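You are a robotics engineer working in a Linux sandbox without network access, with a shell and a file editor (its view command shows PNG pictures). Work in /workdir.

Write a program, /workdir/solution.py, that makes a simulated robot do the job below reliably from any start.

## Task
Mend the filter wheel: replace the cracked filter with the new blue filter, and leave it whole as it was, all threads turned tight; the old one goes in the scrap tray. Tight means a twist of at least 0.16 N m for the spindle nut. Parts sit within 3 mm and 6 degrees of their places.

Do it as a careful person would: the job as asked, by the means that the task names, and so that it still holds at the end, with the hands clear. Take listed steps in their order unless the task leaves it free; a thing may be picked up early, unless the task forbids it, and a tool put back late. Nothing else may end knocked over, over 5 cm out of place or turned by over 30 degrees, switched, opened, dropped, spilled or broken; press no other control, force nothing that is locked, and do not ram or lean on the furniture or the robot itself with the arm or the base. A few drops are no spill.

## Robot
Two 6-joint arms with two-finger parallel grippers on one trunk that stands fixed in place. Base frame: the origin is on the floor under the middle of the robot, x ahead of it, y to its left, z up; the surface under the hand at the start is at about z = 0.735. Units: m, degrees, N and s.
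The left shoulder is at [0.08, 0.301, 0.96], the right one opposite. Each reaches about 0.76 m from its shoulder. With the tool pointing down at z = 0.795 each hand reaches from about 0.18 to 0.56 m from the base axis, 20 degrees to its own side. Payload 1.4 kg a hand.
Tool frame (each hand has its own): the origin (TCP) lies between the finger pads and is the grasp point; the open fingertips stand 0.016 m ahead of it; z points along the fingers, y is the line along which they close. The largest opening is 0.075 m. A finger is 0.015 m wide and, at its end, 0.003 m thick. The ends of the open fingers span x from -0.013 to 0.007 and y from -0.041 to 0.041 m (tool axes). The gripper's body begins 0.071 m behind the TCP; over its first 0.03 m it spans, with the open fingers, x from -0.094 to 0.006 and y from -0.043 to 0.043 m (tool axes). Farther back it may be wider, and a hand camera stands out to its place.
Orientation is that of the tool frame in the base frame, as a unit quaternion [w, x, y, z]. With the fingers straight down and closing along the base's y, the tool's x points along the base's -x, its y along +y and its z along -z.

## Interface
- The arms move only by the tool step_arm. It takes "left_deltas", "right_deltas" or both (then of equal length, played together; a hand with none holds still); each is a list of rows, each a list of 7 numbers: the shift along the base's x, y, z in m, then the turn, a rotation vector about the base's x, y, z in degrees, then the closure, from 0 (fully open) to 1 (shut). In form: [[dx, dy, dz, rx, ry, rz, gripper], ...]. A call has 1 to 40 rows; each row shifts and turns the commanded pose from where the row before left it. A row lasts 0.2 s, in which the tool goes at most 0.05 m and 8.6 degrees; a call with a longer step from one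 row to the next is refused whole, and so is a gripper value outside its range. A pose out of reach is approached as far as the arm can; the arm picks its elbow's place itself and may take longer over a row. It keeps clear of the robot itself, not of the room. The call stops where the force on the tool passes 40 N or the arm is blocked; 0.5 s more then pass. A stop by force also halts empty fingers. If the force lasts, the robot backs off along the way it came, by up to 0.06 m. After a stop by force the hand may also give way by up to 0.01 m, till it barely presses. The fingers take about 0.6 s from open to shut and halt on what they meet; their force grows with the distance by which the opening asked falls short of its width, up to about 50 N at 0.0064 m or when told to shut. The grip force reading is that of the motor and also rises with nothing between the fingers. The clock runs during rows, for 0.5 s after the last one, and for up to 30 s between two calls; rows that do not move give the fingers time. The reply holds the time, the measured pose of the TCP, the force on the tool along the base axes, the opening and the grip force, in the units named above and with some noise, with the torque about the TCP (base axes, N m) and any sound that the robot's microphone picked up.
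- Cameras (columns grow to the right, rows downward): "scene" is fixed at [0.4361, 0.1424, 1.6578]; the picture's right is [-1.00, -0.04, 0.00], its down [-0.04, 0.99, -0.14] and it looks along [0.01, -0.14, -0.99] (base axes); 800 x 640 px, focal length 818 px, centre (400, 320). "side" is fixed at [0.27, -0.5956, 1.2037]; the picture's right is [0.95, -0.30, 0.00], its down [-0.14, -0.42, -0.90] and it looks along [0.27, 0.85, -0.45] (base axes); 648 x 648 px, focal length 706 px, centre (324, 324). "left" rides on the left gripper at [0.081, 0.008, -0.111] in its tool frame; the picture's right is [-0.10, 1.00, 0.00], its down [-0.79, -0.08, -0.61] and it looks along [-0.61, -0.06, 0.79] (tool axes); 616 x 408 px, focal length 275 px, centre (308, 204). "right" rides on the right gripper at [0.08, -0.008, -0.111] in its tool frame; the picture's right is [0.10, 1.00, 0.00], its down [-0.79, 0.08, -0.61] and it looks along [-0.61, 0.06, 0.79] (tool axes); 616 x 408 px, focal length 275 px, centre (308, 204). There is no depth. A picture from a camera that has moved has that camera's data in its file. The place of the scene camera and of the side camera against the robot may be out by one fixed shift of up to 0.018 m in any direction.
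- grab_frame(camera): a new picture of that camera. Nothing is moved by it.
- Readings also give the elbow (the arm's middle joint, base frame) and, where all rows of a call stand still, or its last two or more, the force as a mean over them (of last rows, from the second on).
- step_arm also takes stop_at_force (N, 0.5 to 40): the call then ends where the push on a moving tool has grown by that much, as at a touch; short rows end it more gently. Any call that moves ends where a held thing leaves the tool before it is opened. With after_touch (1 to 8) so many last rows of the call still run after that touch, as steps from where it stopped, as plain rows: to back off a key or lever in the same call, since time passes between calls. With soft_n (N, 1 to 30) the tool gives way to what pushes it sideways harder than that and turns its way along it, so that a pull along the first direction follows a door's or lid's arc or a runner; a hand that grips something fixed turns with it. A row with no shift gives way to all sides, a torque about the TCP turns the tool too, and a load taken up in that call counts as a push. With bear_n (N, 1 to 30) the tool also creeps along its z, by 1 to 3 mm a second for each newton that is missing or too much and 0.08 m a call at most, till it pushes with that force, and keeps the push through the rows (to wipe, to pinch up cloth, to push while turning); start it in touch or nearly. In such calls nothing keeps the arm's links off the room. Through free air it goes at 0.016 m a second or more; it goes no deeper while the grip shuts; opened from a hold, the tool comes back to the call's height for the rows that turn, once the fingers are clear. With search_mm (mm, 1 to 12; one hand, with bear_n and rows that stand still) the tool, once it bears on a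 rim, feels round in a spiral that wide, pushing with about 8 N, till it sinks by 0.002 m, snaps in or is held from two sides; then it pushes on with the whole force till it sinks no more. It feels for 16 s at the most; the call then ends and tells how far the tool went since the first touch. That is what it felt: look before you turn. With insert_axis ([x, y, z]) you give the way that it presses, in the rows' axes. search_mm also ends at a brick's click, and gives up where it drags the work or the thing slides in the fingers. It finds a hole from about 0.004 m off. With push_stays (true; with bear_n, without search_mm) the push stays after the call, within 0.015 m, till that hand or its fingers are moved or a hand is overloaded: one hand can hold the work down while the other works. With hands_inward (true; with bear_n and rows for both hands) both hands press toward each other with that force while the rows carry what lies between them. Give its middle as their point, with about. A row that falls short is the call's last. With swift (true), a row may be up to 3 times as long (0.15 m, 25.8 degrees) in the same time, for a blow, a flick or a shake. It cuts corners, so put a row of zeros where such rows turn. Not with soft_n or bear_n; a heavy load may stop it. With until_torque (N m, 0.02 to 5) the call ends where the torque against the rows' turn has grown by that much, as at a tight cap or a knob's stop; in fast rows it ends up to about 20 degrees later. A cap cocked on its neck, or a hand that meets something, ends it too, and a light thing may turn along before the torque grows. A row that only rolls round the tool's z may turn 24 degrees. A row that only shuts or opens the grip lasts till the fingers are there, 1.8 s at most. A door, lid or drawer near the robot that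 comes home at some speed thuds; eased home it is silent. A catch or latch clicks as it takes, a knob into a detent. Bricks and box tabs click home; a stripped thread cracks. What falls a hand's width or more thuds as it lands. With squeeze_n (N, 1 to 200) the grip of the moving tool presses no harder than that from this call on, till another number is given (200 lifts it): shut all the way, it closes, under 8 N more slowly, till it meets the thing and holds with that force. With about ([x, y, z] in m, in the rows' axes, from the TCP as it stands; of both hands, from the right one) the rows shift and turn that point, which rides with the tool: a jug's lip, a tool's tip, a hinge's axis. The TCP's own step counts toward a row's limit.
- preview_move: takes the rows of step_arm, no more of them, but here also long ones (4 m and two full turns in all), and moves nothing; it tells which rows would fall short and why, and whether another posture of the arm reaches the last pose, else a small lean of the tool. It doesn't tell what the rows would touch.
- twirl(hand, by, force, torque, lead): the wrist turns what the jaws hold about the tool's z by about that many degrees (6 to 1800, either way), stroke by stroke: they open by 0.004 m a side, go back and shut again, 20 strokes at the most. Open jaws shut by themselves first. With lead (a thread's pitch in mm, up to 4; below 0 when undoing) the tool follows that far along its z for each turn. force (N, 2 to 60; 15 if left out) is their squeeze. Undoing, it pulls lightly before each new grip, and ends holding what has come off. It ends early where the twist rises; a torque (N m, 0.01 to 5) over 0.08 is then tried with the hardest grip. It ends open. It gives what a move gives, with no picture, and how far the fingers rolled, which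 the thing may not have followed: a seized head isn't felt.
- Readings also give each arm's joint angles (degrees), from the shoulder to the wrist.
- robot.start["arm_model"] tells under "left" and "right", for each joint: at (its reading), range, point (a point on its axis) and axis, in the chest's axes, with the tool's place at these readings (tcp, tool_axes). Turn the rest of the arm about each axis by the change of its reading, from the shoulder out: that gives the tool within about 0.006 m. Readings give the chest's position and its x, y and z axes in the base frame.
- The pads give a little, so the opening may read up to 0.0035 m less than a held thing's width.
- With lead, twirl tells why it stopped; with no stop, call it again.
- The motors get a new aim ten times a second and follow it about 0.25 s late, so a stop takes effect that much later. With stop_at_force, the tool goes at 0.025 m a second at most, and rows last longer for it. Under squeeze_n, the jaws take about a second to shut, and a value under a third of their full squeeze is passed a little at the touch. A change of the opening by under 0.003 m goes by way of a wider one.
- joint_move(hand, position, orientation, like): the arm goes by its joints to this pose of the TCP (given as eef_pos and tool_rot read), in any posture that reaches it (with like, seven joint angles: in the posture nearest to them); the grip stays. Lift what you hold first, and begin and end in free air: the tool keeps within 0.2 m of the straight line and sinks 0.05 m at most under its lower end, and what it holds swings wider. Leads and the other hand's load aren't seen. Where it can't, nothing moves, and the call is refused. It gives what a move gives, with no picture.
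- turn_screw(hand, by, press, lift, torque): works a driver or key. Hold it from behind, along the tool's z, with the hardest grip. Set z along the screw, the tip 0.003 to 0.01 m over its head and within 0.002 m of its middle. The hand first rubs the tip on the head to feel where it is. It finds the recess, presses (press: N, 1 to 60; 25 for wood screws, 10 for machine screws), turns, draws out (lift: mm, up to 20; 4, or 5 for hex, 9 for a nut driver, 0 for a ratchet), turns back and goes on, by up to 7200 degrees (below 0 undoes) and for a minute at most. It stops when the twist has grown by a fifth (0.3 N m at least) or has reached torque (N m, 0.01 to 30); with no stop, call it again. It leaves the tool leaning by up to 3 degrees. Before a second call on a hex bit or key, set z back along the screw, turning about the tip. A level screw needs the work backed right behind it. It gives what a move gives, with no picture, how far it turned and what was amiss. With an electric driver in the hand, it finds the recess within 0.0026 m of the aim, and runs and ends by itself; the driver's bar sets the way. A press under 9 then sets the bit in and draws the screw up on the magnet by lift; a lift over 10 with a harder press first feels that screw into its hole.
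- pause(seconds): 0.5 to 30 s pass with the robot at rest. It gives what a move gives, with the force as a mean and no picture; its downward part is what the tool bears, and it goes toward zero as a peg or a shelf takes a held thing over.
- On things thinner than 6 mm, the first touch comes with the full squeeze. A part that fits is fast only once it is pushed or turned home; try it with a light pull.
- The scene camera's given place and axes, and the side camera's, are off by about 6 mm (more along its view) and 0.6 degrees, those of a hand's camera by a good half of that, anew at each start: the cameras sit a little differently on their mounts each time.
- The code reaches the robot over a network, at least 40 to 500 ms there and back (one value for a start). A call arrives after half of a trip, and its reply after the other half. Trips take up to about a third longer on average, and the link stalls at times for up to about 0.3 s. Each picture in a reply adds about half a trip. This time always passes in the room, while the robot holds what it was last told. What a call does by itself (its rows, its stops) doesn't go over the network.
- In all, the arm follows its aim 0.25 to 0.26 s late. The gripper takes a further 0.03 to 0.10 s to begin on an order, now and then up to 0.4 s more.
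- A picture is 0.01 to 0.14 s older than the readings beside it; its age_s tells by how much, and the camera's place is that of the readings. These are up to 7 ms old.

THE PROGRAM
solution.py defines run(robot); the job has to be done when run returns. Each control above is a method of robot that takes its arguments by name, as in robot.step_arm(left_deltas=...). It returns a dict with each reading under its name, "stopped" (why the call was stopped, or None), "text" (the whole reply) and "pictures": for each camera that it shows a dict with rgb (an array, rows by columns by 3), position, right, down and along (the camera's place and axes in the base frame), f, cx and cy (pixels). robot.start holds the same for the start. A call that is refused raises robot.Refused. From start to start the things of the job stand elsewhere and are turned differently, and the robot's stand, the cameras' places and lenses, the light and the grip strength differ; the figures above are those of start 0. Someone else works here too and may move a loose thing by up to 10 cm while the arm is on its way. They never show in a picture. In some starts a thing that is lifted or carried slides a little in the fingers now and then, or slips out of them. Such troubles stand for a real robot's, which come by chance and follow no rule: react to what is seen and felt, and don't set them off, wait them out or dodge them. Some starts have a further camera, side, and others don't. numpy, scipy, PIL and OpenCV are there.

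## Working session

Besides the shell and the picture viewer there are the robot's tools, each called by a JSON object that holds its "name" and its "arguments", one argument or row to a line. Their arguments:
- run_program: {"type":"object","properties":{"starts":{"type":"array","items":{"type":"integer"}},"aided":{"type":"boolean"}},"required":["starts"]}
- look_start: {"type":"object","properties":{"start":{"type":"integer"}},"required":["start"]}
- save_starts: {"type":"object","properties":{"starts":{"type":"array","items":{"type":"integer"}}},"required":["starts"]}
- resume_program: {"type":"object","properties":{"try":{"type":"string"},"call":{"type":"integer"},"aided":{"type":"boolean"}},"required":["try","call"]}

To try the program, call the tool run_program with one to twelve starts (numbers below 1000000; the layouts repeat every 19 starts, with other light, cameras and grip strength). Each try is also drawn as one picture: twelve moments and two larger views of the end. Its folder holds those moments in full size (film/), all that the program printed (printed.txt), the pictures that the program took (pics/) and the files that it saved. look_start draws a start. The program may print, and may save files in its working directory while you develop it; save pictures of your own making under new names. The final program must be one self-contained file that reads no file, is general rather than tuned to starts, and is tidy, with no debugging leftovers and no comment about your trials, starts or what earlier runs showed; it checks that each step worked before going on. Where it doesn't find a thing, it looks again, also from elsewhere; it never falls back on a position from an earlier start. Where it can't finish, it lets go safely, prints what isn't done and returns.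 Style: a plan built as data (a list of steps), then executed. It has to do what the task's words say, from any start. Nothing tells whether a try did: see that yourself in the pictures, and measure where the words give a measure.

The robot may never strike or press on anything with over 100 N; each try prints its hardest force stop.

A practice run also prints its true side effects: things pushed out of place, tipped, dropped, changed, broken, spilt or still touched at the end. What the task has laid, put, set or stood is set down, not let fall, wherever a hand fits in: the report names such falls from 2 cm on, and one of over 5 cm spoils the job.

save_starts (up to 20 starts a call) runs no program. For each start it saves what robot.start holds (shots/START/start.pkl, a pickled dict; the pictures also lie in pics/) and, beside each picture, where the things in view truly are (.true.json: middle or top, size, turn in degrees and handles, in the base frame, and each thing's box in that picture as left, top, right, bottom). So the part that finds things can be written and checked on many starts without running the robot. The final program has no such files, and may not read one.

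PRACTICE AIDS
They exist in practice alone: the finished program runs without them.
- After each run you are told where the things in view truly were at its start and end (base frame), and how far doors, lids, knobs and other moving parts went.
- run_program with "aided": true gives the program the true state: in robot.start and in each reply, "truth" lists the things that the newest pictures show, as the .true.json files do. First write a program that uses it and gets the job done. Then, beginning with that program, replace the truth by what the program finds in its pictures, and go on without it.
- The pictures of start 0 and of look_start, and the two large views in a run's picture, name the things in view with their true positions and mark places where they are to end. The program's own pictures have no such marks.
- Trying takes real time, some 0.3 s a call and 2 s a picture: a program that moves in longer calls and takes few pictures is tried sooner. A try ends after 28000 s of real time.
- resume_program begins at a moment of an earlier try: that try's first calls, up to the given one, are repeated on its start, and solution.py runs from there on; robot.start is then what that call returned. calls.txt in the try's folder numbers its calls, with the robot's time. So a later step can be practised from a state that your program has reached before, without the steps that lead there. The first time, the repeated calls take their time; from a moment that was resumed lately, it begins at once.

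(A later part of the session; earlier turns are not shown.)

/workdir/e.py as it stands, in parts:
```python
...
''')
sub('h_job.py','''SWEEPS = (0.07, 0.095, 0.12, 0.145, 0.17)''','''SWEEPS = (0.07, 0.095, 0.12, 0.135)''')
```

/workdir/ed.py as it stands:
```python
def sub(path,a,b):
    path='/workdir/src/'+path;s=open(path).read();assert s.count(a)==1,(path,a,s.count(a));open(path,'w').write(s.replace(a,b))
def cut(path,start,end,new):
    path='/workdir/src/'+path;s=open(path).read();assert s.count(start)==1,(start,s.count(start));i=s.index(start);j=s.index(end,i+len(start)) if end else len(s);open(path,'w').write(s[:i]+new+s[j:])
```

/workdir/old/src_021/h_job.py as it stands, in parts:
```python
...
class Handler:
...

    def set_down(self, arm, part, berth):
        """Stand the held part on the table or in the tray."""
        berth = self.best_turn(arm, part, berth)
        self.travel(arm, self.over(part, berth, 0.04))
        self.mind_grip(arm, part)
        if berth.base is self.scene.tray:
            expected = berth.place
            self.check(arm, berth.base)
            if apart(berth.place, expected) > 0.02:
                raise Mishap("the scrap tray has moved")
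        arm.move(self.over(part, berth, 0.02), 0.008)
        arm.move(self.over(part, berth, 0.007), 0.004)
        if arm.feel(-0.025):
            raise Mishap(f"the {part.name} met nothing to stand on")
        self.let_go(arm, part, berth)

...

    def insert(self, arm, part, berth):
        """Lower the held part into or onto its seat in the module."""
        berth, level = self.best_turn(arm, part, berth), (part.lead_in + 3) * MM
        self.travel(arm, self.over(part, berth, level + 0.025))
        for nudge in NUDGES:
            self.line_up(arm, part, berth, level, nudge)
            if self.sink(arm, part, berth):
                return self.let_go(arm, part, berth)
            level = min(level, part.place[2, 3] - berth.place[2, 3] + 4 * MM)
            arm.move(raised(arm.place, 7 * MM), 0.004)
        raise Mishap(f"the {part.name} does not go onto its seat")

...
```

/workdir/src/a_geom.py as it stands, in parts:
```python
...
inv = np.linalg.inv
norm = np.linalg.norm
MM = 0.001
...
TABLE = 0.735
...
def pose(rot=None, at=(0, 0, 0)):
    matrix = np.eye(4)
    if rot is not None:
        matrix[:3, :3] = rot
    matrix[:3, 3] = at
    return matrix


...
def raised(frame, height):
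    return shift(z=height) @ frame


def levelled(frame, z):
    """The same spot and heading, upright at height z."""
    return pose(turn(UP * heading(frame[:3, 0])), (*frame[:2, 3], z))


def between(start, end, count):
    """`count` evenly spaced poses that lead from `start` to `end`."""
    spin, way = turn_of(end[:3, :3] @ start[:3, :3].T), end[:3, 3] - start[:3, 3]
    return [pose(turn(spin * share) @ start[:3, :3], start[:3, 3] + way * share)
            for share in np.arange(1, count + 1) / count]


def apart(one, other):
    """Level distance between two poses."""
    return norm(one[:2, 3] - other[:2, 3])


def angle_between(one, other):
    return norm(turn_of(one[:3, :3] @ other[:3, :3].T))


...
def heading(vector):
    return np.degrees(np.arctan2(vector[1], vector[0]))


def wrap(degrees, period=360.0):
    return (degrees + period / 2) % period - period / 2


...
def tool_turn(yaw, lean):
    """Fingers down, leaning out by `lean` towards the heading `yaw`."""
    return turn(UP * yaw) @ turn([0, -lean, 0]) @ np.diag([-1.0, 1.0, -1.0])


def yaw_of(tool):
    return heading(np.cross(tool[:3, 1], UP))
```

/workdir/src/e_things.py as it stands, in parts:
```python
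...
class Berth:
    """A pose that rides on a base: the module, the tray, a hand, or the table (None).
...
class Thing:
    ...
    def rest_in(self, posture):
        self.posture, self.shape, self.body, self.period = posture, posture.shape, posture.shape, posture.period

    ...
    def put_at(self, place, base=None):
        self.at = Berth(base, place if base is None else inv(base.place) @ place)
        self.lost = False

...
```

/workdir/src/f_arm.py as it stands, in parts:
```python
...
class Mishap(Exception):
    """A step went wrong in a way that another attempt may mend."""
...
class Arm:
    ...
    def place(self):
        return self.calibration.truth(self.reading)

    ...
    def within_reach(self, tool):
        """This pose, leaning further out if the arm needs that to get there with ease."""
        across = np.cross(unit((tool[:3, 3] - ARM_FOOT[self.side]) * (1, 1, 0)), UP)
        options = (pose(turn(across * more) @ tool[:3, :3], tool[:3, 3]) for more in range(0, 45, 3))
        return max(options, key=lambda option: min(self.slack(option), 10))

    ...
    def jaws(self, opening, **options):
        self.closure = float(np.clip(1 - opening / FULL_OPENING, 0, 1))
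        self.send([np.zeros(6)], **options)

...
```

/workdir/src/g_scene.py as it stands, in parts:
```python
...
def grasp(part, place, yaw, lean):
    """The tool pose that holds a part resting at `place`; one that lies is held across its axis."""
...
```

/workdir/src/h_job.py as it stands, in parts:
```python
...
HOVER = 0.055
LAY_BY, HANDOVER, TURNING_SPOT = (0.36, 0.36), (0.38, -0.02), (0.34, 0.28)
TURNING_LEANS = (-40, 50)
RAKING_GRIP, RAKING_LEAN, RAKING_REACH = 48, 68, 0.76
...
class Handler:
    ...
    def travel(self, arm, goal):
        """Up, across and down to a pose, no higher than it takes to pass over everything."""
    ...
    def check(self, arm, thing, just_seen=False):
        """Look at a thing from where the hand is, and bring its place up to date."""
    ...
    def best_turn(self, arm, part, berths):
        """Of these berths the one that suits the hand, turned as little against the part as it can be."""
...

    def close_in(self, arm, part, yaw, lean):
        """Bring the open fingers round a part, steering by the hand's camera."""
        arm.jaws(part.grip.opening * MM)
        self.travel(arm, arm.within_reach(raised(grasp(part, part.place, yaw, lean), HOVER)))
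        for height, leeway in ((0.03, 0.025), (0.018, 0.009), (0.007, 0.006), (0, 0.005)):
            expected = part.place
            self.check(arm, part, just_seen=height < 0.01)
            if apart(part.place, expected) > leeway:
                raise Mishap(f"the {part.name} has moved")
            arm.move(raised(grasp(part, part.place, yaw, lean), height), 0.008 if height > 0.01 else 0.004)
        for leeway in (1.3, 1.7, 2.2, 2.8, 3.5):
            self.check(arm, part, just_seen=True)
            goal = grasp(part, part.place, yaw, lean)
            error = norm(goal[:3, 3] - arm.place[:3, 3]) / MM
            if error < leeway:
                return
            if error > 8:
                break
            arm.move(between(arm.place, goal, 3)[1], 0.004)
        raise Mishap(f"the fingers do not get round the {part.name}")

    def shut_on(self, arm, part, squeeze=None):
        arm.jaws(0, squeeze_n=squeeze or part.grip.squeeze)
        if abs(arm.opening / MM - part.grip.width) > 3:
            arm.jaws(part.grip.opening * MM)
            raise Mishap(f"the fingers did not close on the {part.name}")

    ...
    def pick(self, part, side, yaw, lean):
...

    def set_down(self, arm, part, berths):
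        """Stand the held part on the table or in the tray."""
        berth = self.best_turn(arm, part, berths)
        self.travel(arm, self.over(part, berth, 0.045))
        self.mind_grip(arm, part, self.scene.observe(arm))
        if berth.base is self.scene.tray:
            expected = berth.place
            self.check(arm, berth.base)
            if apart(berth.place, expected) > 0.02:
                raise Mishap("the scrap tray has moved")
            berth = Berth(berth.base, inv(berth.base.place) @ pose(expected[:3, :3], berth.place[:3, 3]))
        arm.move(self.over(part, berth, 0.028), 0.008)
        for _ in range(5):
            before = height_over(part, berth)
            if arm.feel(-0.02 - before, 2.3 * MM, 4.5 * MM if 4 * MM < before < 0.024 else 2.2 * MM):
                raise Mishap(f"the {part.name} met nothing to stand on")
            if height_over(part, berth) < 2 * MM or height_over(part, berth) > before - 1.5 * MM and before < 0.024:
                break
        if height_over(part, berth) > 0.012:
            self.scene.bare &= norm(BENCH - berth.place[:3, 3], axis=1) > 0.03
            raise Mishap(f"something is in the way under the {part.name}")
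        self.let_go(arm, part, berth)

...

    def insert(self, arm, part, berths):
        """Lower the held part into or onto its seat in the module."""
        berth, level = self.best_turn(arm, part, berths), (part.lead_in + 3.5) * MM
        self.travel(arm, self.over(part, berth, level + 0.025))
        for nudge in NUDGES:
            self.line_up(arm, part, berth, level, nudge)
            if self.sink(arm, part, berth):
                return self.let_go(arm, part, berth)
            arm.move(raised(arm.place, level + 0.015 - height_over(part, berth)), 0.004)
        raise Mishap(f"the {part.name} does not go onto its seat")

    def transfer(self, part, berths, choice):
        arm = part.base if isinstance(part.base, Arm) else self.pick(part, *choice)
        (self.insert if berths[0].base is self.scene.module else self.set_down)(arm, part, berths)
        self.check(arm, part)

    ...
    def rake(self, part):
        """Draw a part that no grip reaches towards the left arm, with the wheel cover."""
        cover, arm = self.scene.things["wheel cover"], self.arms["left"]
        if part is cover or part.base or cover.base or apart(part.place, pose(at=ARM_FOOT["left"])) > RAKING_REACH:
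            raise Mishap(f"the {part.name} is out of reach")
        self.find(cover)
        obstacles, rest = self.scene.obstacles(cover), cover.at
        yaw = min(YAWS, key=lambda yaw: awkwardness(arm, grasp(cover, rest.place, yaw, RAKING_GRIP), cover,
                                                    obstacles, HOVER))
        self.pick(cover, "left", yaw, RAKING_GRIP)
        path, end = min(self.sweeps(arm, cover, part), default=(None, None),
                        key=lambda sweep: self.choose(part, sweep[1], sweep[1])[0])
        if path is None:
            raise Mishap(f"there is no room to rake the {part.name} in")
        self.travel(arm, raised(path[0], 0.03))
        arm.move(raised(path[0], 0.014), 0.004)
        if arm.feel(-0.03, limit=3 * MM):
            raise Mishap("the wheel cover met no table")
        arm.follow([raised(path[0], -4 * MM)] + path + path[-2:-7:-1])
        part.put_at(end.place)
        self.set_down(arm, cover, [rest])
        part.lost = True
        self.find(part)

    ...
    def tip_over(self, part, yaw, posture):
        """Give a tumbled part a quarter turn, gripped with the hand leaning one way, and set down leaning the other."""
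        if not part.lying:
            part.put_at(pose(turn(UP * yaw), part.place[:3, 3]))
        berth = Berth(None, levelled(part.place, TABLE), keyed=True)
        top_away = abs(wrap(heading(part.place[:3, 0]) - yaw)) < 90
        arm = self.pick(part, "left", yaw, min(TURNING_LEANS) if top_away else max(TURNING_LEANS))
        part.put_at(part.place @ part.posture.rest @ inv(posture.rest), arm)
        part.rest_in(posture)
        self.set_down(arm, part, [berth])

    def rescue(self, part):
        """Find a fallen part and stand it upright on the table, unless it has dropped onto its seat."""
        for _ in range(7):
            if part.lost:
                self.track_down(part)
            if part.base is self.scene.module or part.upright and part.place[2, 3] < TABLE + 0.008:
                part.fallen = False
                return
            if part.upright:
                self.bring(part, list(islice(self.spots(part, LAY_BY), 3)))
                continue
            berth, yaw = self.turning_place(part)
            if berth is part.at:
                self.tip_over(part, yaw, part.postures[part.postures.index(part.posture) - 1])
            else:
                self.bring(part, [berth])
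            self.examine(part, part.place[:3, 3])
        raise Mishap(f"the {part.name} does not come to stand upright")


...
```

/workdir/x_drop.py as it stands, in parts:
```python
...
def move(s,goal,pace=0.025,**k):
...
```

```bash
cd /workdir && cp -r src old/src_034 && cat > e1.py <<'E'
from ed import *
cut('h_job.py','        arm.jaws(part.grip.opening * MM)\n        self.travel(arm, arm.within_reach(raised(grasp','    def shut_on','''        arm.jaws(part.grip.opening * MM)
        yaw = yaw_of(grasp(part, part.place, yaw, lean))
        self.travel(arm, arm.within_reach(raised(grasp(part, part.place, yaw, lean), HOVER)))
        for height, leeway in ((0.03, 0.025), (0.018, 0.009), (0.007, 0.006), (0, 0.005)):
            goal = self.aim(arm, part, yaw, lean, leeway, just_seen=height < 0.01)
            arm.move(raised(goal, height), 0.008 if height > 0.01 else 0.004)
        for enough, hopeless in ((1.3, 8), (1.7, 6.5), (2.2, 4), (3.2, 0)):
            goal = self.aim(arm, part, yaw, lean, 0.008, just_seen=True)
            error = norm(goal[:3, 3] - arm.place[:3, 3]) / MM
            if error < enough:
                return
            if error > hopeless:
                break
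            arm.move(between(arm.place, goal, 3)[1], 0.004)
        raise Mishap(f"the fingers do not get round the {part.name}")

''')
sub('h_job.py','''    def close_in(self, arm, part, yaw, lean):
''','''    def aim(self, arm, part, yaw, lean, leeway, just_seen):
        """The pose that grips a part, by a new picture; it must not have moved by more than the leeway."""
        expected = part.place
        self.check(arm, part, just_seen)
        if apart(part.place, expected) > leeway or part.lying and angle_between(part.place, expected) > 15:
            raise Mishap(f"the {part.name} has moved")
        return grasp(part, part.place, yaw, lean)

    def close_in(self, arm, part, yaw, lean):
''')
sub('h_job.py','''    def set_down(self, arm, part, berths):
        """Stand the held part on the table or in the tray."""
        berth = self.best_turn(arm, part, berths)
''','''    def set_down(self, arm, part, berth):
        """Stand the held part on the table or in the tray."""
''')
sub('h_job.py','''    def insert(self, arm, part, berths):
        """Lower the held part into or onto its seat in the module."""
        berth, level = self.best_turn(arm, part, berths), (part.lead_in + 3.5) * MM
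''','''    def insert(self, arm, part, berth):
        """Lower the held part into or onto its seat in the module."""
        level = (part.lead_in + 3.5) * MM
''')
sub('h_job.py','''        (self.insert if berths[0].base is self.scene.module else self.set_down)(arm, part, berths)
''','''        berth = self.best_turn(arm, part, berths)
        (self.insert if berth.base is self.scene.module else self.set_down)(arm, part, berth)
''')
sub('h_job.py','self.set_down(arm, cover, [rest])','self.set_down(arm, cover, self.best_turn(arm, cover, [rest]))')
cut('h_job.py','        berth = Berth(None, levelled(part.place, TABLE), keyed=True)\n        top_away','    def rescue','''        foot, yaw = levelled(part.place, TABLE)[:3, 3], yaw_of(grasp(part, part.place, yaw, 0))
        first, second = sorted(TURNING_LEANS, reverse=bool(abs(wrap(heading(part.place[:3, 0]) - yaw)) > 90))
        arm = self.pick(part, "left", yaw, first)
        part.put_at(part.place @ part.posture.rest @ inv(posture.rest), arm)
        part.rest_in(posture)
        self.set_down(arm, part, Berth(None, pose(tool_turn(yaw, second) @ part.at.local[:3, :3], foot)))

''')
sub('h_job.py','TURNING_LEANS = (-40, 50)','TURNING_LEANS = (-30, 48)')
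E
python3 e1.py; cat ed.py; grep -n "def tip_over" -A14 src/h_job.py; grep -n "identify" runs/034_start2/log.txt runs/034_start4/log.txt runs/034_start7/log.txt | cut -c1-200
```

```text
def sub(path,a,b):
    path='/workdir/src/'+path;s=open(path).read();assert s.count(a)==1,(path,a,s.count(a));open(path,'w').write(s.replace(a,b))
def cut(path,start,end,new):
    path='/workdir/src/'+path;s=open(path).read();assert s.count(start)==1,(start,s.count(start));i=s.index(start);j=s.index(end,i+len(start)) if end else len(s);open(path,'w').write(s[:i]+new+s[j:])
466:    def tip_over(self, part, yaw, posture):
467-        """Give a tumbled part a quarter turn, gripped with the hand leaning one way, and set down leaning the other."""
468-        if not part.lying:
469-            part.put_at(pose(turn(UP * yaw), part.place[:3, 3]))
470-        foot, yaw = levelled(part.place, TABLE)[:3, 3], yaw_of(grasp(part, part.place, yaw, 0))
471-        first, second = sorted(TURNING_LEANS, reverse=bool(abs(wrap(heading(part.place[:3, 0]) - yaw)) > 90))
472-        arm = self.pick(part, "left", yaw, first)
473-        part.put_at(part.place @ part.posture.rest @ inv(posture.rest), arm)
474-        part.rest_in(posture)
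475-        self.set_down(arm, part, Berth(None, pose(tool_turn(yaw, second) @ part.at.local[:3, :3], foot)))
476-
477-    def rescue(self, part):
478-        """Find a fallen part and stand it upright on the table, unless it has dropped onto its seat."""
479-        for _ in range(7):
480-            if part.lost:
runs/034_start2/log.txt:308:       identify spindle nut at[298.89 166.07 735.  ] span0.02: False False heading0 0.1s
runs/034_start2/log.txt:316:       identify spindle nut at[425.84 299.2  735.  ] span0.02: False False heading0 0.1s
runs/034_start2/log.txt:324:       fit identify share0.07 n7 d[-2.12 -1.37 -0.97] turn[ 4.59 -1.09 -0.16]
runs/034_start2/log.txt:325:       fit identify share0.67 n64 d[-1.4   6.77 -3.31] turn[35.7   2.99 -0.1 ]
runs/034_start2/log.txt:326:       fit identify share0.17 n16 d[-0.64  1.75 -0.28] turn[ 5.68 -0.33  0.26]
runs/034_start2/log.txt:327:       fit identify share0.26 n25 d[ 0.29 -4.32  0.43] turn[-5.62  9.84  0.06]
runs/034_start2/log.txt:328:       fit identify share0.10 n10 d[2.81 3.21 1.36] turn[ 4.02 -0.81  0.04]
runs/034_start2/log.txt:329:       fit identify share0.69 n66 d[-3.13  7.2  -3.96] turn[35.74  2.85 -0.1 ]
runs/034_start2/log.txt:330:       fit identify share0.33 n38 d[ 8.27  2.23 -3.72] turn[ 3.11  0.82 13.56]
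runs/034_start2/log.txt:331:       fit identify share0.26 n27 d[ 6.22 -7.32 -3.32] turn[ -8.83   1.36 -12.39]
runs/034_start2/log.txt:332:       fit identify share0.54 n68 d[ 28.44   8.83 -10.77] turn[ 4.11  2.87 -0.37]
runs/034_start2/log.txt:333:       fit identify share0.25 n25 d[ 4.97 -7.45 -1.49] turn[ -7.98  -0.75 -16.48]
runs/034_start2/log.txt:334:       fit identify share0.26 n27 d[-7.65 -3.28 -0.62] turn[ 2.49  0.81 -3.39]
runs/034_start2/log.txt:335:       fit identify share0.25 n25 d[ 5.64 -9.07 -1.16] turn[ -6.54  -1.71 -27.5 ]
runs/034_start2/log.txt:336:       fit identify share0.44 n47 d[ 0.85 -1.55  0.22] turn[ -0.82  -0.34 -14.19]
runs/034_start2/log.txt:337:       fit identify share0.24 n24 d[  3.32 -10.88  -2.14] turn[ -2.48  -0.57 -30.32]
runs/034_start2/log.txt:338:       fit identify share0.41 n44 d[ 4.96 -1.    2.6 ] turn[-1.27 -0.08  0.45]
runs/034_start2/log.txt:339:       fit identify share0.31 n32 d[ 4.95 -7.85 -1.09] turn[  1.15   0.36 -38.01]
runs/034_start2/log.txt:340:       fit identify share0.34 n38 d[ 5.12  3.43 -1.12] turn[ 2.82  0.18 28.13]
runs/034_start2/log.txt:341:       fit identify share0.27 n28 d[ 1.36 -6.46 -0.73] turn[-12.73   3.96  -3.94]
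runs/034_start2/log.txt:342:       fit identify share0.16 n16 d[-3.18 -0.77 -0.98] turn[ 0.09 -0.12  8.01]
runs/034_start2/log.txt:343:       fit identify share0.25 n28 d[-1.67 -6.62 -1.46] turn[  3.87   2.74 -12.6 ]
runs/034_start2/log.txt:344:       fit identify share0.18 n19 d[ 4.75  1.85 -1.43] turn[9.83 3.67 0.31]
runs/034_start2/log.txt:345:       fit identify share0.31 n32 d[ 0.98 -1.16 -1.53] turn[ 9.85  3.71 -0.51]
runs/034_start2/log.txt:346:       fit identify share0.10 n10 d[-5.39 -0.89 -2.03] turn[ 1.59 -0.56  0.  ]
runs/034_start2/log.txt:347:       fit identify share0.24 n25 d[-2.53 -0.78 -2.86] turn[ 9.93  4.68 -0.35]
runs/034_start2/log.txt:348:       fit identify share0.11 n11 d[ 1.42  5.04 -0.62] turn[15.45  2.46  0.79]
runs/034_start2/log.txt:349:       fit identify share0.27 n28 d[-1.67 -4.79 -3.23] turn[ 8.85  0.88 -0.98]
runs/034_start2/log.txt:350:       identify spindle nut at[773.58 243.67 735.  ] span0.02: False False heading0 1.8s
runs/034_start2/log.txt:363:       fit identify share0.62 n58 d[ 1.23  0.69 -1.56] turn[ 1.3  -4.64  0.06]
runs/034_start2/log.txt:364:       fit identify share0.54 n51 d[ 4.59 -1.23 -6.33] turn[ 1.17 -3.98  0.08]
runs/034_start2/log.txt:365:       fit identify share0.62 n58 d[ 1.86  0.99 -1.67] turn[ 1.28 -4.67 -0.02]
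runs/034_start2/log.txt:366:       fit identify share0.53 n50 d[ 5.24  0.82 -6.36] turn[ 1.23 -4.2   0.09]
runs/034_start2/log.txt:367:       fit identify share0.62 n58 d[ 1.21  0.55 -1.66] turn[ 1.28 -4.63  0.01]
runs/034_start2/log.txt:368:       fit identify share0.52 n49 d[ 5.4  -0.56 -6.29] turn[ 1.17 -4.38  0.06]
runs/034_start2/log.txt:369:       fit identify share0.54 n50 d[-0.04  0.92 -1.53] turn[4.21 1.35 5.96]
runs/034_start2/log.txt:370:       fit identify share0.38 n39 d[ 4.25 -1.65 -6.21] turn[-4.47 -1.15  4.19]
runs/034_start2/log.txt:371:       fit identify share0.49 n49 d[ 0.52  0.84 -1.15] turn[3.3  1.07 5.55]
runs/034_start2/log.txt:372:       fit identify share0.47 n47 d[ 4.17 -0.27 -6.73] turn[3.19 1.16 2.76]
runs/034_start2/log.txt:373:       fit identify share0.41 n41 d[ 1.63 -0.95 -1.7 ] turn[-3.58 -3.72  3.39]
runs/034_start2/log.txt:374:       fit identify share0.34 n34 d[ 3.66 -1.34 -4.94] turn[-2.99 -2.92  1.62]
runs/034_start2/log.txt:375:       fit identify share0.39 n40 d[ 3.33 -0.87 -1.5 ] turn[-4.79 -8.81  4.18]
runs/034_start2/log.txt:376:       fit identify share0.42 n42 d[ 0.71 -0.67 -0.39] turn[-0.54 -1.07  5.62]
runs/034_start2/log.txt:377:       fit identify share0.23 n23 d[ 4.75  1.49 -6.55] turn[-0.18 -7.18 -2.15]
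runs/034_start2/log.txt:378:       fit identify share0.37 n38 d[ 1.45  0.8  -5.31] turn[-0.1   2.81  2.81]
runs/034_start2/log.txt:379:       fit identify share0.43 n43 d[ 1.37 -0.65 -1.74] turn[-3.52 -3.67  3.52]
runs/034_start2/log.txt:380:       fit identify share0.35 n35 d[ 0.04 -0.43  0.19] turn[-0.82 -0.83 -0.9 ]
runs/034_start2/log.txt:381:       fit identify share0.42 n42 d[ 1.17  0.65 -3.62] turn[-2.04  3.57 -0.32]
runs/034_start2/log.txt:382:       fit identify share0.44 n44 d[ 1.04 -0.77 -2.26] turn[-0.88  1.67 -0.28]
runs/034_start2/log.txt:383:       fit identify share0.69 n74 d[-0.92 -1.32  3.73] turn[ 0.11 -0.21 -0.01]
runs/034_start2/log.txt:384:       fit identify share0.51 n56 d[-0.92  0.06  0.93] turn[ 0.54  1.62 -0.01]
runs/034_start2/log.txt:385:       fit identify share0.63 n69 d[-1.48 -1.52  3.68] turn[ 0.23 -0.09 -0.01]
runs/034_start2/log.txt:386:       fit identify share0.52 n57 d[-0.66  0.7   1.04] turn[0.4  1.72 0.03]
runs/034_start2/log.txt:387:       fit identify share0.65 n71 d[-1.5  -0.8   3.76] turn[ 0.06 -0.23 -0.01]
runs/034_start2/log.txt:388:       fit identify share0.53 n58 d[0.21 0.58 0.99] turn[ 0.54  1.62 -0.01]
runs/034_start2/log.txt:389:       fit identify share0.63 n58 d[ 1.24  0.47 -1.07] turn[ 2.57 -6.49  0.  ]
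runs/034_start2/log.txt:390:       fit identify share0.53 n50 d[ 5.36 -0.67 -6.33] turn[ 1.19 -4.22  0.08]
runs/034_start2/log.txt:391:       fit identify share0.62 n58 d[ 1.29  0.98 -1.66] turn[ 1.25 -4.65 -0.02]
runs/034_start2/log.txt:392:       fit identify share0.54 n51 d[ 4.62 -0.92 -6.36] turn[ 1.28 -3.79  0.09]
runs/034_start2/log.txt:393:       fit identify share0.62 n58 d[ 1.43  1.15 -1.68] turn[ 1.24 -4.68 -0.02]
runs/034_start2/log.txt:394:       fit identify share0.53 n50 d[ 4.91 -1.59 -6.27] turn[ 1.15 -4.41  0.07]
runs/034_start2/log.txt:395:       fit identify share0.42 n43 d[ 1.42  1.1  -3.28] turn[-0.31 -0.9   2.89]
runs/034_start2/log.txt:396:       fit identify share0.43 n43 d[ 0.08  0.23 -1.39] turn[ 0.57  2.09 -1.47]
runs/034_start2/log.txt:397:       fit identify share0.37 n38 d[ 3.93 -0.81 -1.31] turn[ -3.33 -11.06  -4.46]
runs/034_start2/log.txt:398:       fit identify share0.43 n43 d[ 0.26 -0.01 -1.37] turn[ 0.56  2.03 -1.54]
runs/034_start2/log.txt:399:       fit identify share0.41 n41 d[ 0.46  1.08 -2.76] turn[-0.12  2.38  3.77]
runs/034_start2/log.txt:400:       fit identify share0.46 n46 d[ 0.44 -0.23 -2.39] turn[ 0.12  1.86 -7.77]
runs/034_start2/log.txt:401:       fit identify share0.35 n36 d[ 4.37 -0.52 -2.01] turn[ -3.37 -10.86  -4.97]
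runs/034_start2/log.txt:402:       fit identify share0.44 n44 d[ 0.38  0.05 -1.32] turn[ 0.59  2.11 -1.46]
runs/034_start2/log.txt:403:       fit identify share0.37 n38 d[ 2.35 -1.62 -0.1 ] turn[-4.67 -8.14  0.04]
runs/034_start2/log.txt:404:       fit identify share0.42 n42 d[ 0.63 -1.01 -0.56] turn[-0.37 -0.79  5.43]
runs/034_start2/log.txt:405:       fit identify share0.29 n30 d[ 1.5   0.32 -1.81] turn[-1.1  -1.93  3.9 ]
runs/034_start2/log.txt:406:       fit identify share0.43 n43 d[ 0.68 -0.22 -0.22] turn[-0.46 -0.89  6.05]
runs/034_start2/log.txt:407:       fit identify share0.41 n41 d[ 0.33  1.21 -3.67] turn[0.45 2.48 7.5 ]
runs/034_start2/log.txt:408:       fit identify share0.44 n44 d[-0.18 -0.69 -1.61] turn[ 0.7   2.35 -1.51]
runs/034_start2/log.txt:409:       fit identify share0.64 n70 d[-0.86 -1.02  3.71] turn[ 0.21 -0.11 -0.01]
runs/034_start2/log.txt:410:       fit identify share0.53 n58 d[-0.89  0.32  0.98] turn[ 0.52  1.61 -0.01]
runs/034_start2/log.txt:411:       fit identify share0.64 n70 d[-1.45 -1.28  3.72] turn[ 0.23 -0.1  -0.01]
runs/034_start2/log.txt:412:       fit identify share0.52 n57 d[-0.56  0.94  0.95] turn[ 0.54  1.62 -0.01]
runs/034_start2/log.txt:413:       fit identify share0.69 n74 d[-0.96 -1.08  3.78] turn[-0.06 -0.29 -0.  ]
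runs/034_start2/log.txt:414:       fit identify share0.53 n58 d[-0.15  0.34  1.  ] turn[ 0.51  1.6  -0.01]
runs/034_start2/log.txt:415:       identify spindle nut at[491.26 316.98 735.  ] span0.02: 2 [-0.42  6.19  1.  ] heading-0 5.9s
runs/034_start2/log.txt:467:       fit identify share0.58 n54 d[ 5.74  1.03 -5.95] turn[-3.04 -9.28 -0.62]
runs/034_start2/log.txt:468:       fit identify share0.52 n49 d[ 4.25 -1.69 -5.58] turn[ 0.69 -4.97 -0.06]
runs/034_start2/log.txt:469:       fit identify share0.57 n54 d[ 5.4   0.92 -5.92] turn[-2.88 -9.09 -0.55]
runs/034_start2/log.txt:470:       fit identify share0.56 n53 d[ 3.57 -0.74 -5.07] turn[ 0.95 -3.74 -0.01]
runs/034_start2/log.txt:471:       fit identify share0.58 n54 d[ 5.73  0.83 -5.94] turn[-2.67 -9.16 -0.49]
runs/034_start2/log.txt:472:       fit identify share0.59 n55 d[ 3.8  -0.84 -4.91] turn[ 0.94 -3.79 -0.03]
runs/034_start2/log.txt:473:       fit identify share0.42 n42 d[ 0.21  0.29 -0.95] turn[-0.25  0.42 -0.74]
runs/034_start2/log.txt:474:       fit identify share0.52 n53 d[-1.62  0.31  1.61] turn[-1.34  2.25 -1.21]
runs/034_start2/log.txt:475:       fit identify share0.41 n41 d[ 0.6  -0.29 -1.12] turn[-0.39  0.76 -1.05]
runs/034_start2/log.txt:476:       fit identify share0.50 n51 d[-1.24 -0.29  1.62] turn[-1.27  2.2  -1.13]
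runs/034_start2/log.txt:477:       fit identify share0.42 n42 d[ 0.52 -0.38 -0.88] turn[-0.24  0.49 -0.84]
runs/034_start2/log.txt:478:       fit identify share0.48 n49 d[-1.42 -0.45  1.57] turn[-1.64  2.85 -0.8 ]
runs/034_start2/log.txt:479:       fit identify share0.40 n40 d[ 0.58  0.25 -0.95] turn[-0.21  0.37 -0.79]
runs/034_start2/log.txt:480:       fit identify share0.54 n55 d[-1.11  0.25  1.47] turn[-1.2   2.05 -1.25]
runs/034_start2/log.txt:481:       fit identify share0.45 n45 d[ 0.8   0.87 -2.11] turn[-0.6   1.81  5.46]
runs/034_start2/log.txt:482:       fit identify share0.42 n42 d[ 2.77 -1.38 -4.3 ] turn[0.   0.43 2.61]
runs/034_start2/log.txt:483:       fit identify share0.45 n45 d[ 0.43  0.59 -2.11] turn[-0.58  1.78  5.5 ]
runs/034_start2/log.txt:484:       fit identify share0.38 n38 d[ 3.17 -1.39 -6.81] turn[0.11 0.08 0.74]
runs/034_start2/log.txt:485:       fit identify share0.46 n46 d[ 0.78  0.78 -2.09] turn[-0.58  1.76  5.44]
runs/034_start2/log.txt:486:       fit identify share0.41 n41 d[ 2.69 -1.45 -4.19] turn[0.03 0.37 2.65]
runs/034_start2/log.txt:487:       fit identify share0.57 n62 d[-0.84 -0.46  1.14] turn[1.16 2.5  0.04]
runs/034_start2/log.txt:488:       fit identify share0.60 n65 d[-1.41 -0.01  1.52] turn[-0.61  1.99  0.03]
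runs/034_start2/log.txt:489:       fit identify share0.57 n62 d[-0.62 -0.26  1.13] turn[1.17 2.51 0.04]
runs/034_start2/log.txt:490:       fit identify share0.60 n65 d[-1.2   0.21  1.58] turn[-0.6   1.98  0.03]
runs/034_start2/log.txt:491:       fit identify share0.58 n63 d[-0.83 -0.46  1.15] turn[1.17 2.48 0.04]
runs/034_start2/log.txt:492:       fit identify share0.60 n65 d[-1.42  0.02  1.55] turn[-0.6   1.99  0.02]
runs/034_start2/log.txt:493:       fit identify share0.55 n52 d[ 6.03  1.37 -5.8 ] turn[-2.   -8.99 -0.39]
runs/034_start2/log.txt:494:       fit identify share0.56 n53 d[ 4.29 -1.36 -5.09] turn[ 0.9  -3.68 -0.02]
runs/034_start2/log.txt:495:       fit identify share0.57 n53 d[ 5.64  0.88 -5.9 ] turn[-2.85 -9.32 -0.52]
runs/034_start2/log.txt:496:       fit identify share0.57 n54 d[ 3.77 -0.76 -5.09] turn[ 0.96 -3.65 -0.  ]
runs/034_start2/log.txt:497:       fit identify share0.59 n55 d[ 5.56  0.91 -5.9 ] turn[-3.12 -9.25 -0.31]
runs/034_start2/log.txt:498:       fit identify share0.55 n52 d[ 3.71 -0.68 -5.08] turn[ 0.87 -3.73 -0.04]
runs/034_start2/log.txt:499:       fit identify share0.38 n38 d[-0.05  1.73 -1.76] turn[ 1.44  5.4  -2.04]
runs/034_start2/log.txt:500:       fit identify share0.49 n49 d[-0.03 -0.67 -1.05] turn[ 0.72  2.45 -0.91]
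runs/034_start2/log.txt:501:       fit identify share0.36 n36 d[-0.58  0.71 -1.93] turn[ 1.37  4.94 -2.17]
runs/034_start2/log.txt:502:       fit identify share0.52 n51 d[ 0.19 -0.77 -1.07] turn[ 0.59  1.97 -1.03]
runs/034_start2/log.txt:503:       fit identify share0.39 n39 d[-1.31  0.89 -0.69] turn[ 1.68  6.02 -2.1 ]
runs/034_start2/log.txt:504:       fit identify share0.45 n45 d[ 0.13  0.08 -1.57] turn[ 0.69  2.22 -5.82]
runs/034_start2/log.txt:505:       fit identify share0.35 n35 d[-0.17  0.9  -2.34] turn[ 1.27  4.67 -1.81]
runs/034_start2/log.txt:506:       fit identify share0.48 n48 d[ 0.15 -0.65 -1.18] turn[ 0.73  2.48 -0.85]
runs/034_start2/log.txt:507:       fit identify share0.39 n39 d[ 1.71  1.46 -4.94] turn[1.6  3.4  7.42]
runs/034_start2/log.txt:508:       fit identify share0.40 n40 d[ 0.19 -1.05 -1.62] turn[-0.08 -0.25  6.57]
runs/034_start2/log.txt:509:       fit identify share0.36 n36 d[ 2.51  1.57 -5.23] turn[1.62 3.53 8.  ]
runs/034_start2/log.txt:510:       fit identify share0.39 n39 d[ 0.21 -0.92 -1.63] turn[-0.49 -0.98  5.27]
runs/034_start2/log.txt:511:       fit identify share0.36 n36 d[ 1.99  1.85 -4.89] turn[1.71 3.67 7.52]
runs/034_start2/log.txt:512:       fit identify share0.39 n39 d[ 0.64 -1.58 -1.82] turn[0.09 0.03 6.61]
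< truncated lines 148-785 >
... share0.35 n37 d[-0.21 -0.92 -0.3 ] turn[-1.59  0.93  1.3 ]
runs/034_start7/log.txt:479:       fit identify share0.94 n78 d[ 1.21  0.2  -2.2 ] turn[0.32 0.94 0.  ]
runs/034_start7/log.txt:480:       fit identify share0.93 n77 d[ 0.71 -0.46 -2.12] turn[ 0.51  0.58 -0.  ]
runs/034_start7/log.txt:481:       fit identify share0.94 n78 d[ 1.01  0.36 -2.2 ] turn[0.32 0.94 0.  ]
runs/034_start7/log.txt:482:       fit identify share0.93 n77 d[ 0.31 -0.3  -2.13] turn[0.51 0.58 0.  ]
runs/034_start7/log.txt:483:       fit identify share0.82 n56 d[3.02 0.85 4.47] turn[  4.59 -22.74  -0.  ]
runs/034_start7/log.txt:484:       fit identify share0.82 n56 d[ 3.52 -3.74  4.15] turn[-17.15 -15.32   0.01]
runs/034_start7/log.txt:485:       fit identify share0.90 n61 d[-1.23 -0.45  1.94] turn[0.1  2.12 0.01]
runs/034_start7/log.txt:486:       fit identify share0.90 n61 d[-0.85  1.1   2.15] turn[ 1.91  1.91 -0.02]
runs/034_start7/log.txt:487:       fit identify share0.90 n61 d[-0.88  0.14  1.92] turn[0.1  2.12 0.  ]
runs/034_start7/log.txt:488:       fit identify share0.90 n61 d[-1.45  0.72  2.15] turn[ 1.91  1.91 -0.02]
runs/034_start7/log.txt:489:       fit identify share0.90 n61 d[-1.04  0.02  1.94] turn[0.08 2.12 0.01]
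runs/034_start7/log.txt:490:       fit identify share0.90 n61 d[-0.71  1.54  2.15] turn[ 1.9   1.89 -0.02]
runs/034_start7/log.txt:491:       fit identify share0.40 n38 d[-2.68  4.15 -3.24] turn[14.28 17.06 11.87]
runs/034_start7/log.txt:492:       fit identify share0.43 n43 d[ 5.19 -4.87 -8.58] turn[-2.19 -2.18  0.35]
runs/034_start7/log.txt:493:       fit identify share0.37 n37 d[-0.32  4.88 -3.7 ] turn[15.42 10.5   7.99]
runs/034_start7/log.txt:494:       fit identify share0.51 n52 d[ 3.57 -4.67 -9.21] turn[-0.69 -0.35  0.83]
runs/034_start7/log.txt:495:       fit identify share0.42 n41 d[-0.89  1.99 -5.16] turn[ 7.05 13.49  5.23]
runs/034_start7/log.txt:496:       fit identify share0.49 n50 d[ 4.76 -4.62 -9.38] turn[-0.28 -0.6  -5.37]
runs/034_start7/log.txt:497:       fit identify share0.43 n45 d[ 1.03  3.99 -3.77] turn[15.39  5.03  5.69]
runs/034_start7/log.txt:498:       fit identify share0.46 n46 d[ 3.13 -2.89 -7.86] turn[3.69 1.27 5.6 ]
runs/034_start7/log.txt:499:       fit identify share0.48 n48 d[ 3.82  1.32 -7.88] turn[0.65 3.32 3.11]
runs/034_start7/log.txt:500:       fit identify share0.45 n45 d[ 2.26 -2.45 -6.86] turn[ 1.7   4.88 -8.11]
runs/034_start7/log.txt:501:       fit identify share0.49 n46 d[-1.96  0.64 -4.31] turn[-0.46 12.87  3.51]
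runs/034_start7/log.txt:502:       fit identify share0.41 n39 d[-2.91 -0.82 -4.1 ] turn[  1.38  17.75 -10.25]
runs/034_start7/log.txt:503:       fit identify share0.27 n29 d[-2.17  2.82 -0.03] turn[10.68 11.42  2.11]
runs/034_start7/log.txt:504:       fit identify share0.31 n33 d[ 1.25 -0.97 -3.67] turn[2.56 2.66 2.17]
runs/034_start7/log.txt:505:       fit identify share0.94 n78 d[ 0.83  0.68 -2.2 ] turn[0.31 0.94 0.  ]
runs/034_start7/log.txt:506:       fit identify share0.93 n77 d[ 0.35 -0.91 -2.12] turn[ 0.51  0.58 -0.  ]
runs/034_start7/log.txt:507:       fit identify share0.94 n78 d[ 1.18  0.12 -2.2 ] turn[0.32 0.94 0.  ]
runs/034_start7/log.txt:508:       fit identify share0.93 n77 d[ 0.95 -0.78 -2.13] turn[ 0.51  0.57 -0.  ]
runs/034_start7/log.txt:509:       fit identify share0.94 n78 d[ 1.07  0.03 -2.2 ] turn[0.31 0.94 0.  ]
runs/034_start7/log.txt:510:       fit identify share0.93 n77 d[ 0.43 -0.57 -2.13] turn[0.51 0.58 0.  ]
runs/034_start7/log.txt:511:       identify baffle ring at[370.9 242.1 735. ] span0.02: 2 [ 2.23 -1.77 -2.12] heading0 10.4s
runs/034_start7/log.txt:558:       fit identify share0.35 n24 d[-0.2  -0.31  0.54] turn[-1.59  3.3  -0.06]
runs/034_start7/log.txt:559:       fit identify share0.20 n14 d[ 0.42 -1.13 -1.29] turn[ 1.85  1.45 -0.02]
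runs/034_start7/log.txt:560:       fit identify share0.33 n23 d[-0.88  0.11  0.64] turn[-1.28  2.98  0.23]
runs/034_start7/log.txt:561:       fit identify share0.26 n18 d[ 0.22 -0.93 -0.95] turn[1.44 2.56 0.19]
runs/034_start7/log.txt:562:       fit identify share0.32 n22 d[-0.62 -0.45  0.58] turn[-1.37  2.95  0.21]
runs/034_start7/log.txt:563:       fit identify share0.26 n18 d[-0.48 -0.56 -0.96] turn[1.47 2.55 0.08]
runs/034_start7/log.txt:564:       fit identify share0.69 n71 d[ 1.61  1.59 -2.93] turn[ 1.87 -1.68  6.  ]
runs/034_start7/log.txt:565:       fit identify share0.79 n85 d[ 1.18 -0.78 -2.66] turn[-0.33  0.45  4.72]
runs/034_start7/log.txt:566:       fit identify share0.69 n71 d[ 1.81  1.61 -2.93] turn[ 1.86 -1.67  6.01]
runs/034_start7/log.txt:567:       fit identify share0.79 n85 d[ 1.37 -1.66 -2.67] turn[-0.29  0.48  4.73]
runs/034_start7/log.txt:568:       fit identify share0.69 n71 d[ 1.19  1.06 -2.94] turn[ 1.85 -1.67  6.01]
runs/034_start7/log.txt:569:       fit identify share0.78 n84 d[ 1.65 -2.21 -2.69] turn[-0.27  0.51  4.72]
runs/034_start7/log.txt:570:       fit identify share0.69 n71 d[ 1.56  1.3  -2.93] turn[ 1.86 -1.67  6.01]
runs/034_start7/log.txt:571:       fit identify share0.79 n85 d[ 1.15 -1.06 -2.68] turn[-0.32  0.45  4.71]
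runs/034_start7/log.txt:572:       fit identify share0.69 n71 d[ 2.48  0.42 -2.9 ] turn[ 2.14 -1.29 -8.92]
runs/034_start7/log.txt:573:       fit identify share0.79 n85 d[ 2.99 -1.03 -2.67] turn[ -0.33   0.48 -10.26]
runs/034_start7/log.txt:574:       fit identify share0.69 n71 d[ 2.97  0.21 -2.92] turn[ 2.17 -1.27 -8.94]
runs/034_start7/log.txt:575:       fit identify share0.79 n85 d[ 3.48 -1.24 -2.71] turn[ -0.31   0.51 -10.26]
runs/034_start7/log.txt:576:       fit identify share0.69 n71 d[ 2.68  0.75 -2.91] turn[ 2.14 -1.3  -8.91]
runs/034_start7/log.txt:577:       fit identify share0.79 n85 d[ 3.19 -1.59 -2.67] turn[ -0.31   0.51 -10.26]
runs/034_start7/log.txt:578:       fit identify share0.42 n35 d[ 0.31 -4.46  2.71] turn[-17.63  -2.88   0.09]
runs/034_start7/log.txt:579:       fit identify share0.23 n19 d[ 0.55 -1.69 -2.94] turn[-0.88  0.97 -0.05]
runs/034_start7/log.txt:580:       fit identify share0.42 n35 d[ 0.46 -4.31  2.71] turn[-17.67  -2.9    0.13]
runs/034_start7/log.txt:581:       fit identify share0.24 n20 d[ 1.97 -2.65 -5.35] turn[-0.52  1.38 -0.12]
runs/034_start7/log.txt:582:       fit identify share0.43 n36 d[ 0.76 -3.96  2.67] turn[-17.62  -2.91   0.11]
runs/034_start7/log.txt:583:       fit identify share0.23 n19 d[ 0.85 -1.99 -2.72] turn[-0.71  1.17 -0.04]
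runs/034_start7/log.txt:584:       fit identify share0.35 n24 d[-0.63  0.32  0.54] turn[-1.7   3.2  -0.01]
runs/034_start7/log.txt:585:       fit identify share0.26 n18 d[ 0.23 -0.85 -0.94] turn[1.48 2.57 0.2 ]
runs/034_start7/log.txt:586:       fit identify share0.35 n24 d[-0.38 -0.23  0.57] turn[-1.64  3.21 -0.06]
runs/034_start7/log.txt:587:       fit identify share0.26 n18 d[-0.43 -0.48 -0.94] turn[1.43 2.53 0.06]
runs/034_start7/log.txt:588:       fit identify share0.35 n24 d[-0.37 -0.36  0.6 ] turn[-1.63  3.23 -0.05]
runs/034_start7/log.txt:589:       fit identify share0.26 n18 d[-0.31 -0.48 -0.93] turn[1.37 2.55 0.11]
runs/034_start7/log.txt:590:       fit identify share0.69 n71 d[ 1.31  1.13 -2.93] turn[ 1.86 -1.67  6.01]
runs/034_start7/log.txt:591:       fit identify share0.79 n85 d[ 1.79 -2.12 -2.68] turn[-0.26  0.51  4.73]
runs/034_start7/log.txt:592:       fit identify share0.69 n71 d[ 1.34  0.85 -2.93] turn[ 1.88 -1.67  6.02]
runs/034_start7/log.txt:593:       fit identify share0.79 n85 d[ 1.82 -2.4  -2.69] turn[-0.26  0.53  4.73]
runs/034_start7/log.txt:594:       fit identify share0.69 n71 d[ 1.53  1.16 -2.92] turn[ 1.87 -1.67  6.  ]
runs/034_start7/log.txt:595:       fit identify share0.78 n84 d[ 1.14 -1.19 -2.68] turn[-0.32  0.45  4.72]
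runs/034_start7/log.txt:596:       fit identify share0.68 n70 d[ 1.67  1.5  -2.93] turn[ 1.86 -1.66  6.02]
runs/034_start7/log.txt:597:       fit identify share0.79 n85 d[ 1.24 -0.85 -2.64] turn[-0.33  0.45  4.72]
runs/034_start7/log.txt:598:       fit identify share0.49 n52 d[ 4.36  3.29 -3.88] turn[ 6.44 -5.61  8.18]
runs/034_start7/log.txt:599:       fit identify share0.53 n57 d[-1.05 -2.86 -2.44] turn[-4.49  4.53  1.31]
runs/034_start7/log.txt:600:       fit identify share0.44 n47 d[ 3.98  2.68 -3.57] turn[ 5.06 -4.41  7.21]
runs/034_start7/log.txt:601:       fit identify share0.53 n57 d[-1.21 -3.36 -2.47] turn[-4.5   4.57  1.28]
runs/034_start7/log.txt:602:       fit identify share0.68 n70 d[ 3.11  0.9  -2.92] turn[ 2.14 -1.28 -8.91]
runs/034_start7/log.txt:603:       fit identify share0.79 n85 d[ 3.63 -1.47 -2.71] turn[ -0.29   0.52 -10.24]
runs/034_start7/log.txt:604:       fit identify share0.43 n36 d[-0.84 -3.68  2.66] turn[-17.62  -2.86   0.02]
runs/034_start7/log.txt:605:       fit identify share0.23 n19 d[ 1.02 -1.89 -2.81] turn[-0.73  1.14 -0.04]
runs/034_start7/log.txt:606:       fit identify share0.43 n36 d[ 0.42 -4.29  2.65] turn[-17.65  -2.9    0.09]
runs/034_start7/log.txt:607:       fit identify share0.24 n20 d[ 1.84 -2.82 -5.42] turn[-0.6   1.3  -0.09]
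runs/034_start7/log.txt:608:       fit identify share0.45 n37 d[ 0.44 -4.25  2.7 ] turn[-17.66  -2.87   0.11]
runs/034_start7/log.txt:609:       fit identify share0.25 n21 d[ 1.72 -2.6  -5.21] turn[-0.09  1.87 -0.11]
runs/034_start7/log.txt:610:       identify baffle ring at[373.13 240.33 735.  ] span0.01: 1 [ 1.28  1.93 -2.66] heading50 4.7s
runs/034_start7/log.txt:673:       fit identify share0.86 n59 d[ 0.26  0.01 -1.82] turn[-0.74  2.49 -0.  ]
runs/034_start7/log.txt:674:       fit identify share0.84 n57 d[ 0.42 -0.47 -1.63] turn[1.99 1.89 0.  ]
runs/034_start7/log.txt:675:       fit identify share0.86 n59 d[ 0.42  0.26 -1.8 ] turn[-0.74  2.52 -0.  ]
runs/034_start7/log.txt:676:       fit identify share0.84 n57 d[ 0.59 -0.22 -1.62] turn[2.   1.92 0.  ]
runs/034_start7/log.txt:677:       fit identify share0.86 n59 d[ 0.72 -0.34 -1.81] turn[-0.75  2.5  -0.  ]
runs/034_start7/log.txt:678:       fit identify share0.84 n57 d[-0.04  0.1  -1.63] turn[1.98 1.9  0.  ]
runs/034_start7/log.txt:679:       fit identify share0.46 n42 d[-0.96 -0.31 -7.15] turn[-4.36 16.69 -0.99]
runs/034_start7/log.txt:680:       fit identify share0.28 n29 d[ 0.17 -3.27 -7.41] turn[-1.46  6.5  -0.46]
runs/034_start7/log.txt:681:       fit identify share0.45 n41 d[-0.26  0.26 -7.22] turn[-4.4  16.68 -0.9 ]
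runs/034_start7/log.txt:682:       fit identify share0.29 n30 d[ 1.07 -3.57 -7.34] turn[-1.11  5.32 -0.46]
runs/034_start7/log.txt:683:       fit identify share0.46 n42 d[-0.32  0.27 -7.2 ] turn[-4.39 16.66 -0.94]
runs/034_start7/log.txt:684:       fit identify share0.28 n29 d[ 1.04 -3.52 -7.3 ] turn[-1.08  5.19 -0.64]
runs/034_start7/log.txt:685:       fit identify share0.46 n42 d[-0.35  0.07 -7.22] turn[-4.4  16.75 -0.92]
runs/034_start7/log.txt:686:       fit identify share0.29 n30 d[ 0.98 -3.75 -7.36] turn[-1.13  5.43 -0.44]
runs/034_start7/log.txt:687:       fit identify share0.43 n40 d[-0.56 -1.4  -6.56] turn[-8.12 16.06 -7.1 ]
runs/034_start7/log.txt:688:       fit identify share0.32 n33 d[ 1.21 -3.31 -7.43] turn[-3.5   6.82 -1.89]
runs/034_start7/log.txt:689:       fit identify share0.43 n40 d[-0.6  -1.38 -6.57] turn[-8.11 16.03 -7.09]
runs/034_start7/log.txt:690:       fit identify share0.31 n32 d[ 1.16 -3.21 -7.32] turn[-3.38  6.65 -2.33]
runs/034_start7/log.txt:691:       fit identify share0.43 n40 d[-0.62 -1.62 -6.57] turn[-8.09 16.03 -7.15]
runs/034_start7/log.txt:692:       fit identify share0.26 n27 d[ 2.44 -0.53 -3.05] turn[ 0.16 -0.06 -3.92]
runs/034_start7/log.txt:693:       fit identify share0.90 n75 d[ 2.55  0.44 -5.99] turn[0.35 0.74 0.  ]
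runs/034_start7/log.txt:694:       fit identify share0.94 n78 d[ 1.73 -2.26 -5.77] turn[0.46 0.28 0.  ]
runs/034_start7/log.txt:695:       fit identify share0.90 n75 d[ 2.48  0.45 -6.  ] turn[0.34 0.74 0.  ]
runs/034_start7/log.txt:696:       fit identify share0.94 n78 d[ 1.67 -2.25 -5.76] turn[0.46 0.28 0.  ]
runs/034_start7/log.txt:697:       fit identify share0.90 n75 d[ 2.47  1.12 -6.  ] turn[0.34 0.75 0.  ]
runs/034_start7/log.txt:698:       fit identify share0.94 n78 d[ 1.66 -1.57 -5.76] turn[0.46 0.29 0.  ]
runs/034_start7/log.txt:699:       fit identify share0.86 n59 d[ 0.9  -0.21 -1.8 ] turn[-0.74  2.5  -0.  ]
runs/034_start7/log.txt:700:       fit identify share0.84 n57 d[ 0.15 -0.7  -1.64] turn[1.96 1.88 0.01]
runs/034_start7/log.txt:701:       fit identify share0.86 n59 d[ 0.26 -0.09 -1.81] turn[-0.74  2.47 -0.  ]
runs/034_start7/log.txt:702:       fit identify share0.84 n57 d[ 0.41 -0.57 -1.63] turn[2.   1.92 0.  ]
runs/034_start7/log.txt:703:       fit identify share0.86 n59 d[ 0.34  0.15 -1.81] turn[-0.74  2.51 -0.01]
runs/034_start7/log.txt:704:       fit identify share0.84 n57 d[ 0.49 -0.33 -1.63] turn[2.   1.91 0.  ]
runs/034_start7/log.txt:705:       fit identify share0.32 n32 d[ 1.67  3.84 -7.2 ] turn[ 9.79 11.6   9.05]
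runs/034_start7/log.txt:706:       fit identify share0.42 n39 d[-1.37  1.9  -7.05] turn[14.14 13.69 -2.4 ]
runs/034_start7/log.txt:707:       fit identify share0.30 n30 d[ 1.77  3.35 -6.52] turn[ 9.8  11.59  8.95]
runs/034_start7/log.txt:708:       fit identify share0.41 n38 d[-0.97  1.54 -6.76] turn[13.85 13.59 -1.5 ]
runs/034_start7/log.txt:709:       fit identify share0.28 n28 d[ 1.63  2.97 -6.36] turn[ 9.72 11.49  8.85]
runs/034_start7/log.txt:710:       fit identify share0.43 n40 d[-1.06  1.28 -6.74] turn[13.99 13.65 -1.62]
runs/034_start7/log.txt:711:       fit identify share0.32 n32 d[ 1.66  3.55 -7.28] turn[ 9.9  11.59  8.79]
runs/034_start7/log.txt:712:       fit identify share0.42 n39 d[-1.58  1.66 -6.78] turn[14.04 13.67 -1.84]
runs/034_start7/log.txt:713:       fit identify share0.30 n31 d[ 3.49  3.34 -7.8 ] turn[8.85 6.15 6.73]
runs/034_start7/log.txt:714:       fit identify share0.47 n43 d[ 0.37  2.72 -6.4 ] turn[16.87 10.61  4.  ]
runs/034_start7/log.txt:715:       fit identify share0.36 n37 d[ 2.92  5.19 -8.2 ] turn[13.65  4.68  6.34]
runs/034_start7/log.txt:716:       fit identify share0.41 n40 d[  4.45  -1.07 -11.62] turn[11.56  4.4  12.23]
runs/034_start7/log.txt:717:       fit identify share0.37 n38 d[ 3.18  5.37 -8.12] turn[13.9   4.78  6.28]
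runs/034_start7/log.txt:718:       fit identify share0.42 n41 d[  3.86  -0.87 -11.6 ] turn[11.8   4.47 12.45]
runs/034_start7/log.txt:719:       fit identify share0.90 n75 d[ 2.47  1.25 -6.  ] turn[0.36 0.74 0.  ]
runs/034_start7/log.txt:720:       fit identify share0.95 n79 d[ 1.7  -2.34 -5.77] turn[0.46 0.28 0.  ]
runs/034_start7/log.txt:721:       fit identify share0.90 n75 d[ 2.97  0.55 -5.99] turn[0.34 0.75 0.  ]
runs/034_start7/log.txt:722:       fit identify share0.95 n79 d[ 2.19 -2.12 -5.77] turn[0.46 0.28 0.  ]
runs/034_start7/log.txt:723:       fit identify share0.90 n75 d[ 2.4   0.92 -5.99] turn[0.34 0.74 0.  ]
runs/034_start7/log.txt:724:       fit identify share0.95 n79 d[ 1.63 -1.73 -5.76] turn[0.47 0.29 0.  ]
runs/034_start7/log.txt:725:       identify baffle ring at[372.42 242.1  735.  ] span0.01: 2 [-0.15  0.43 -5.77] heading0 4.4s
```

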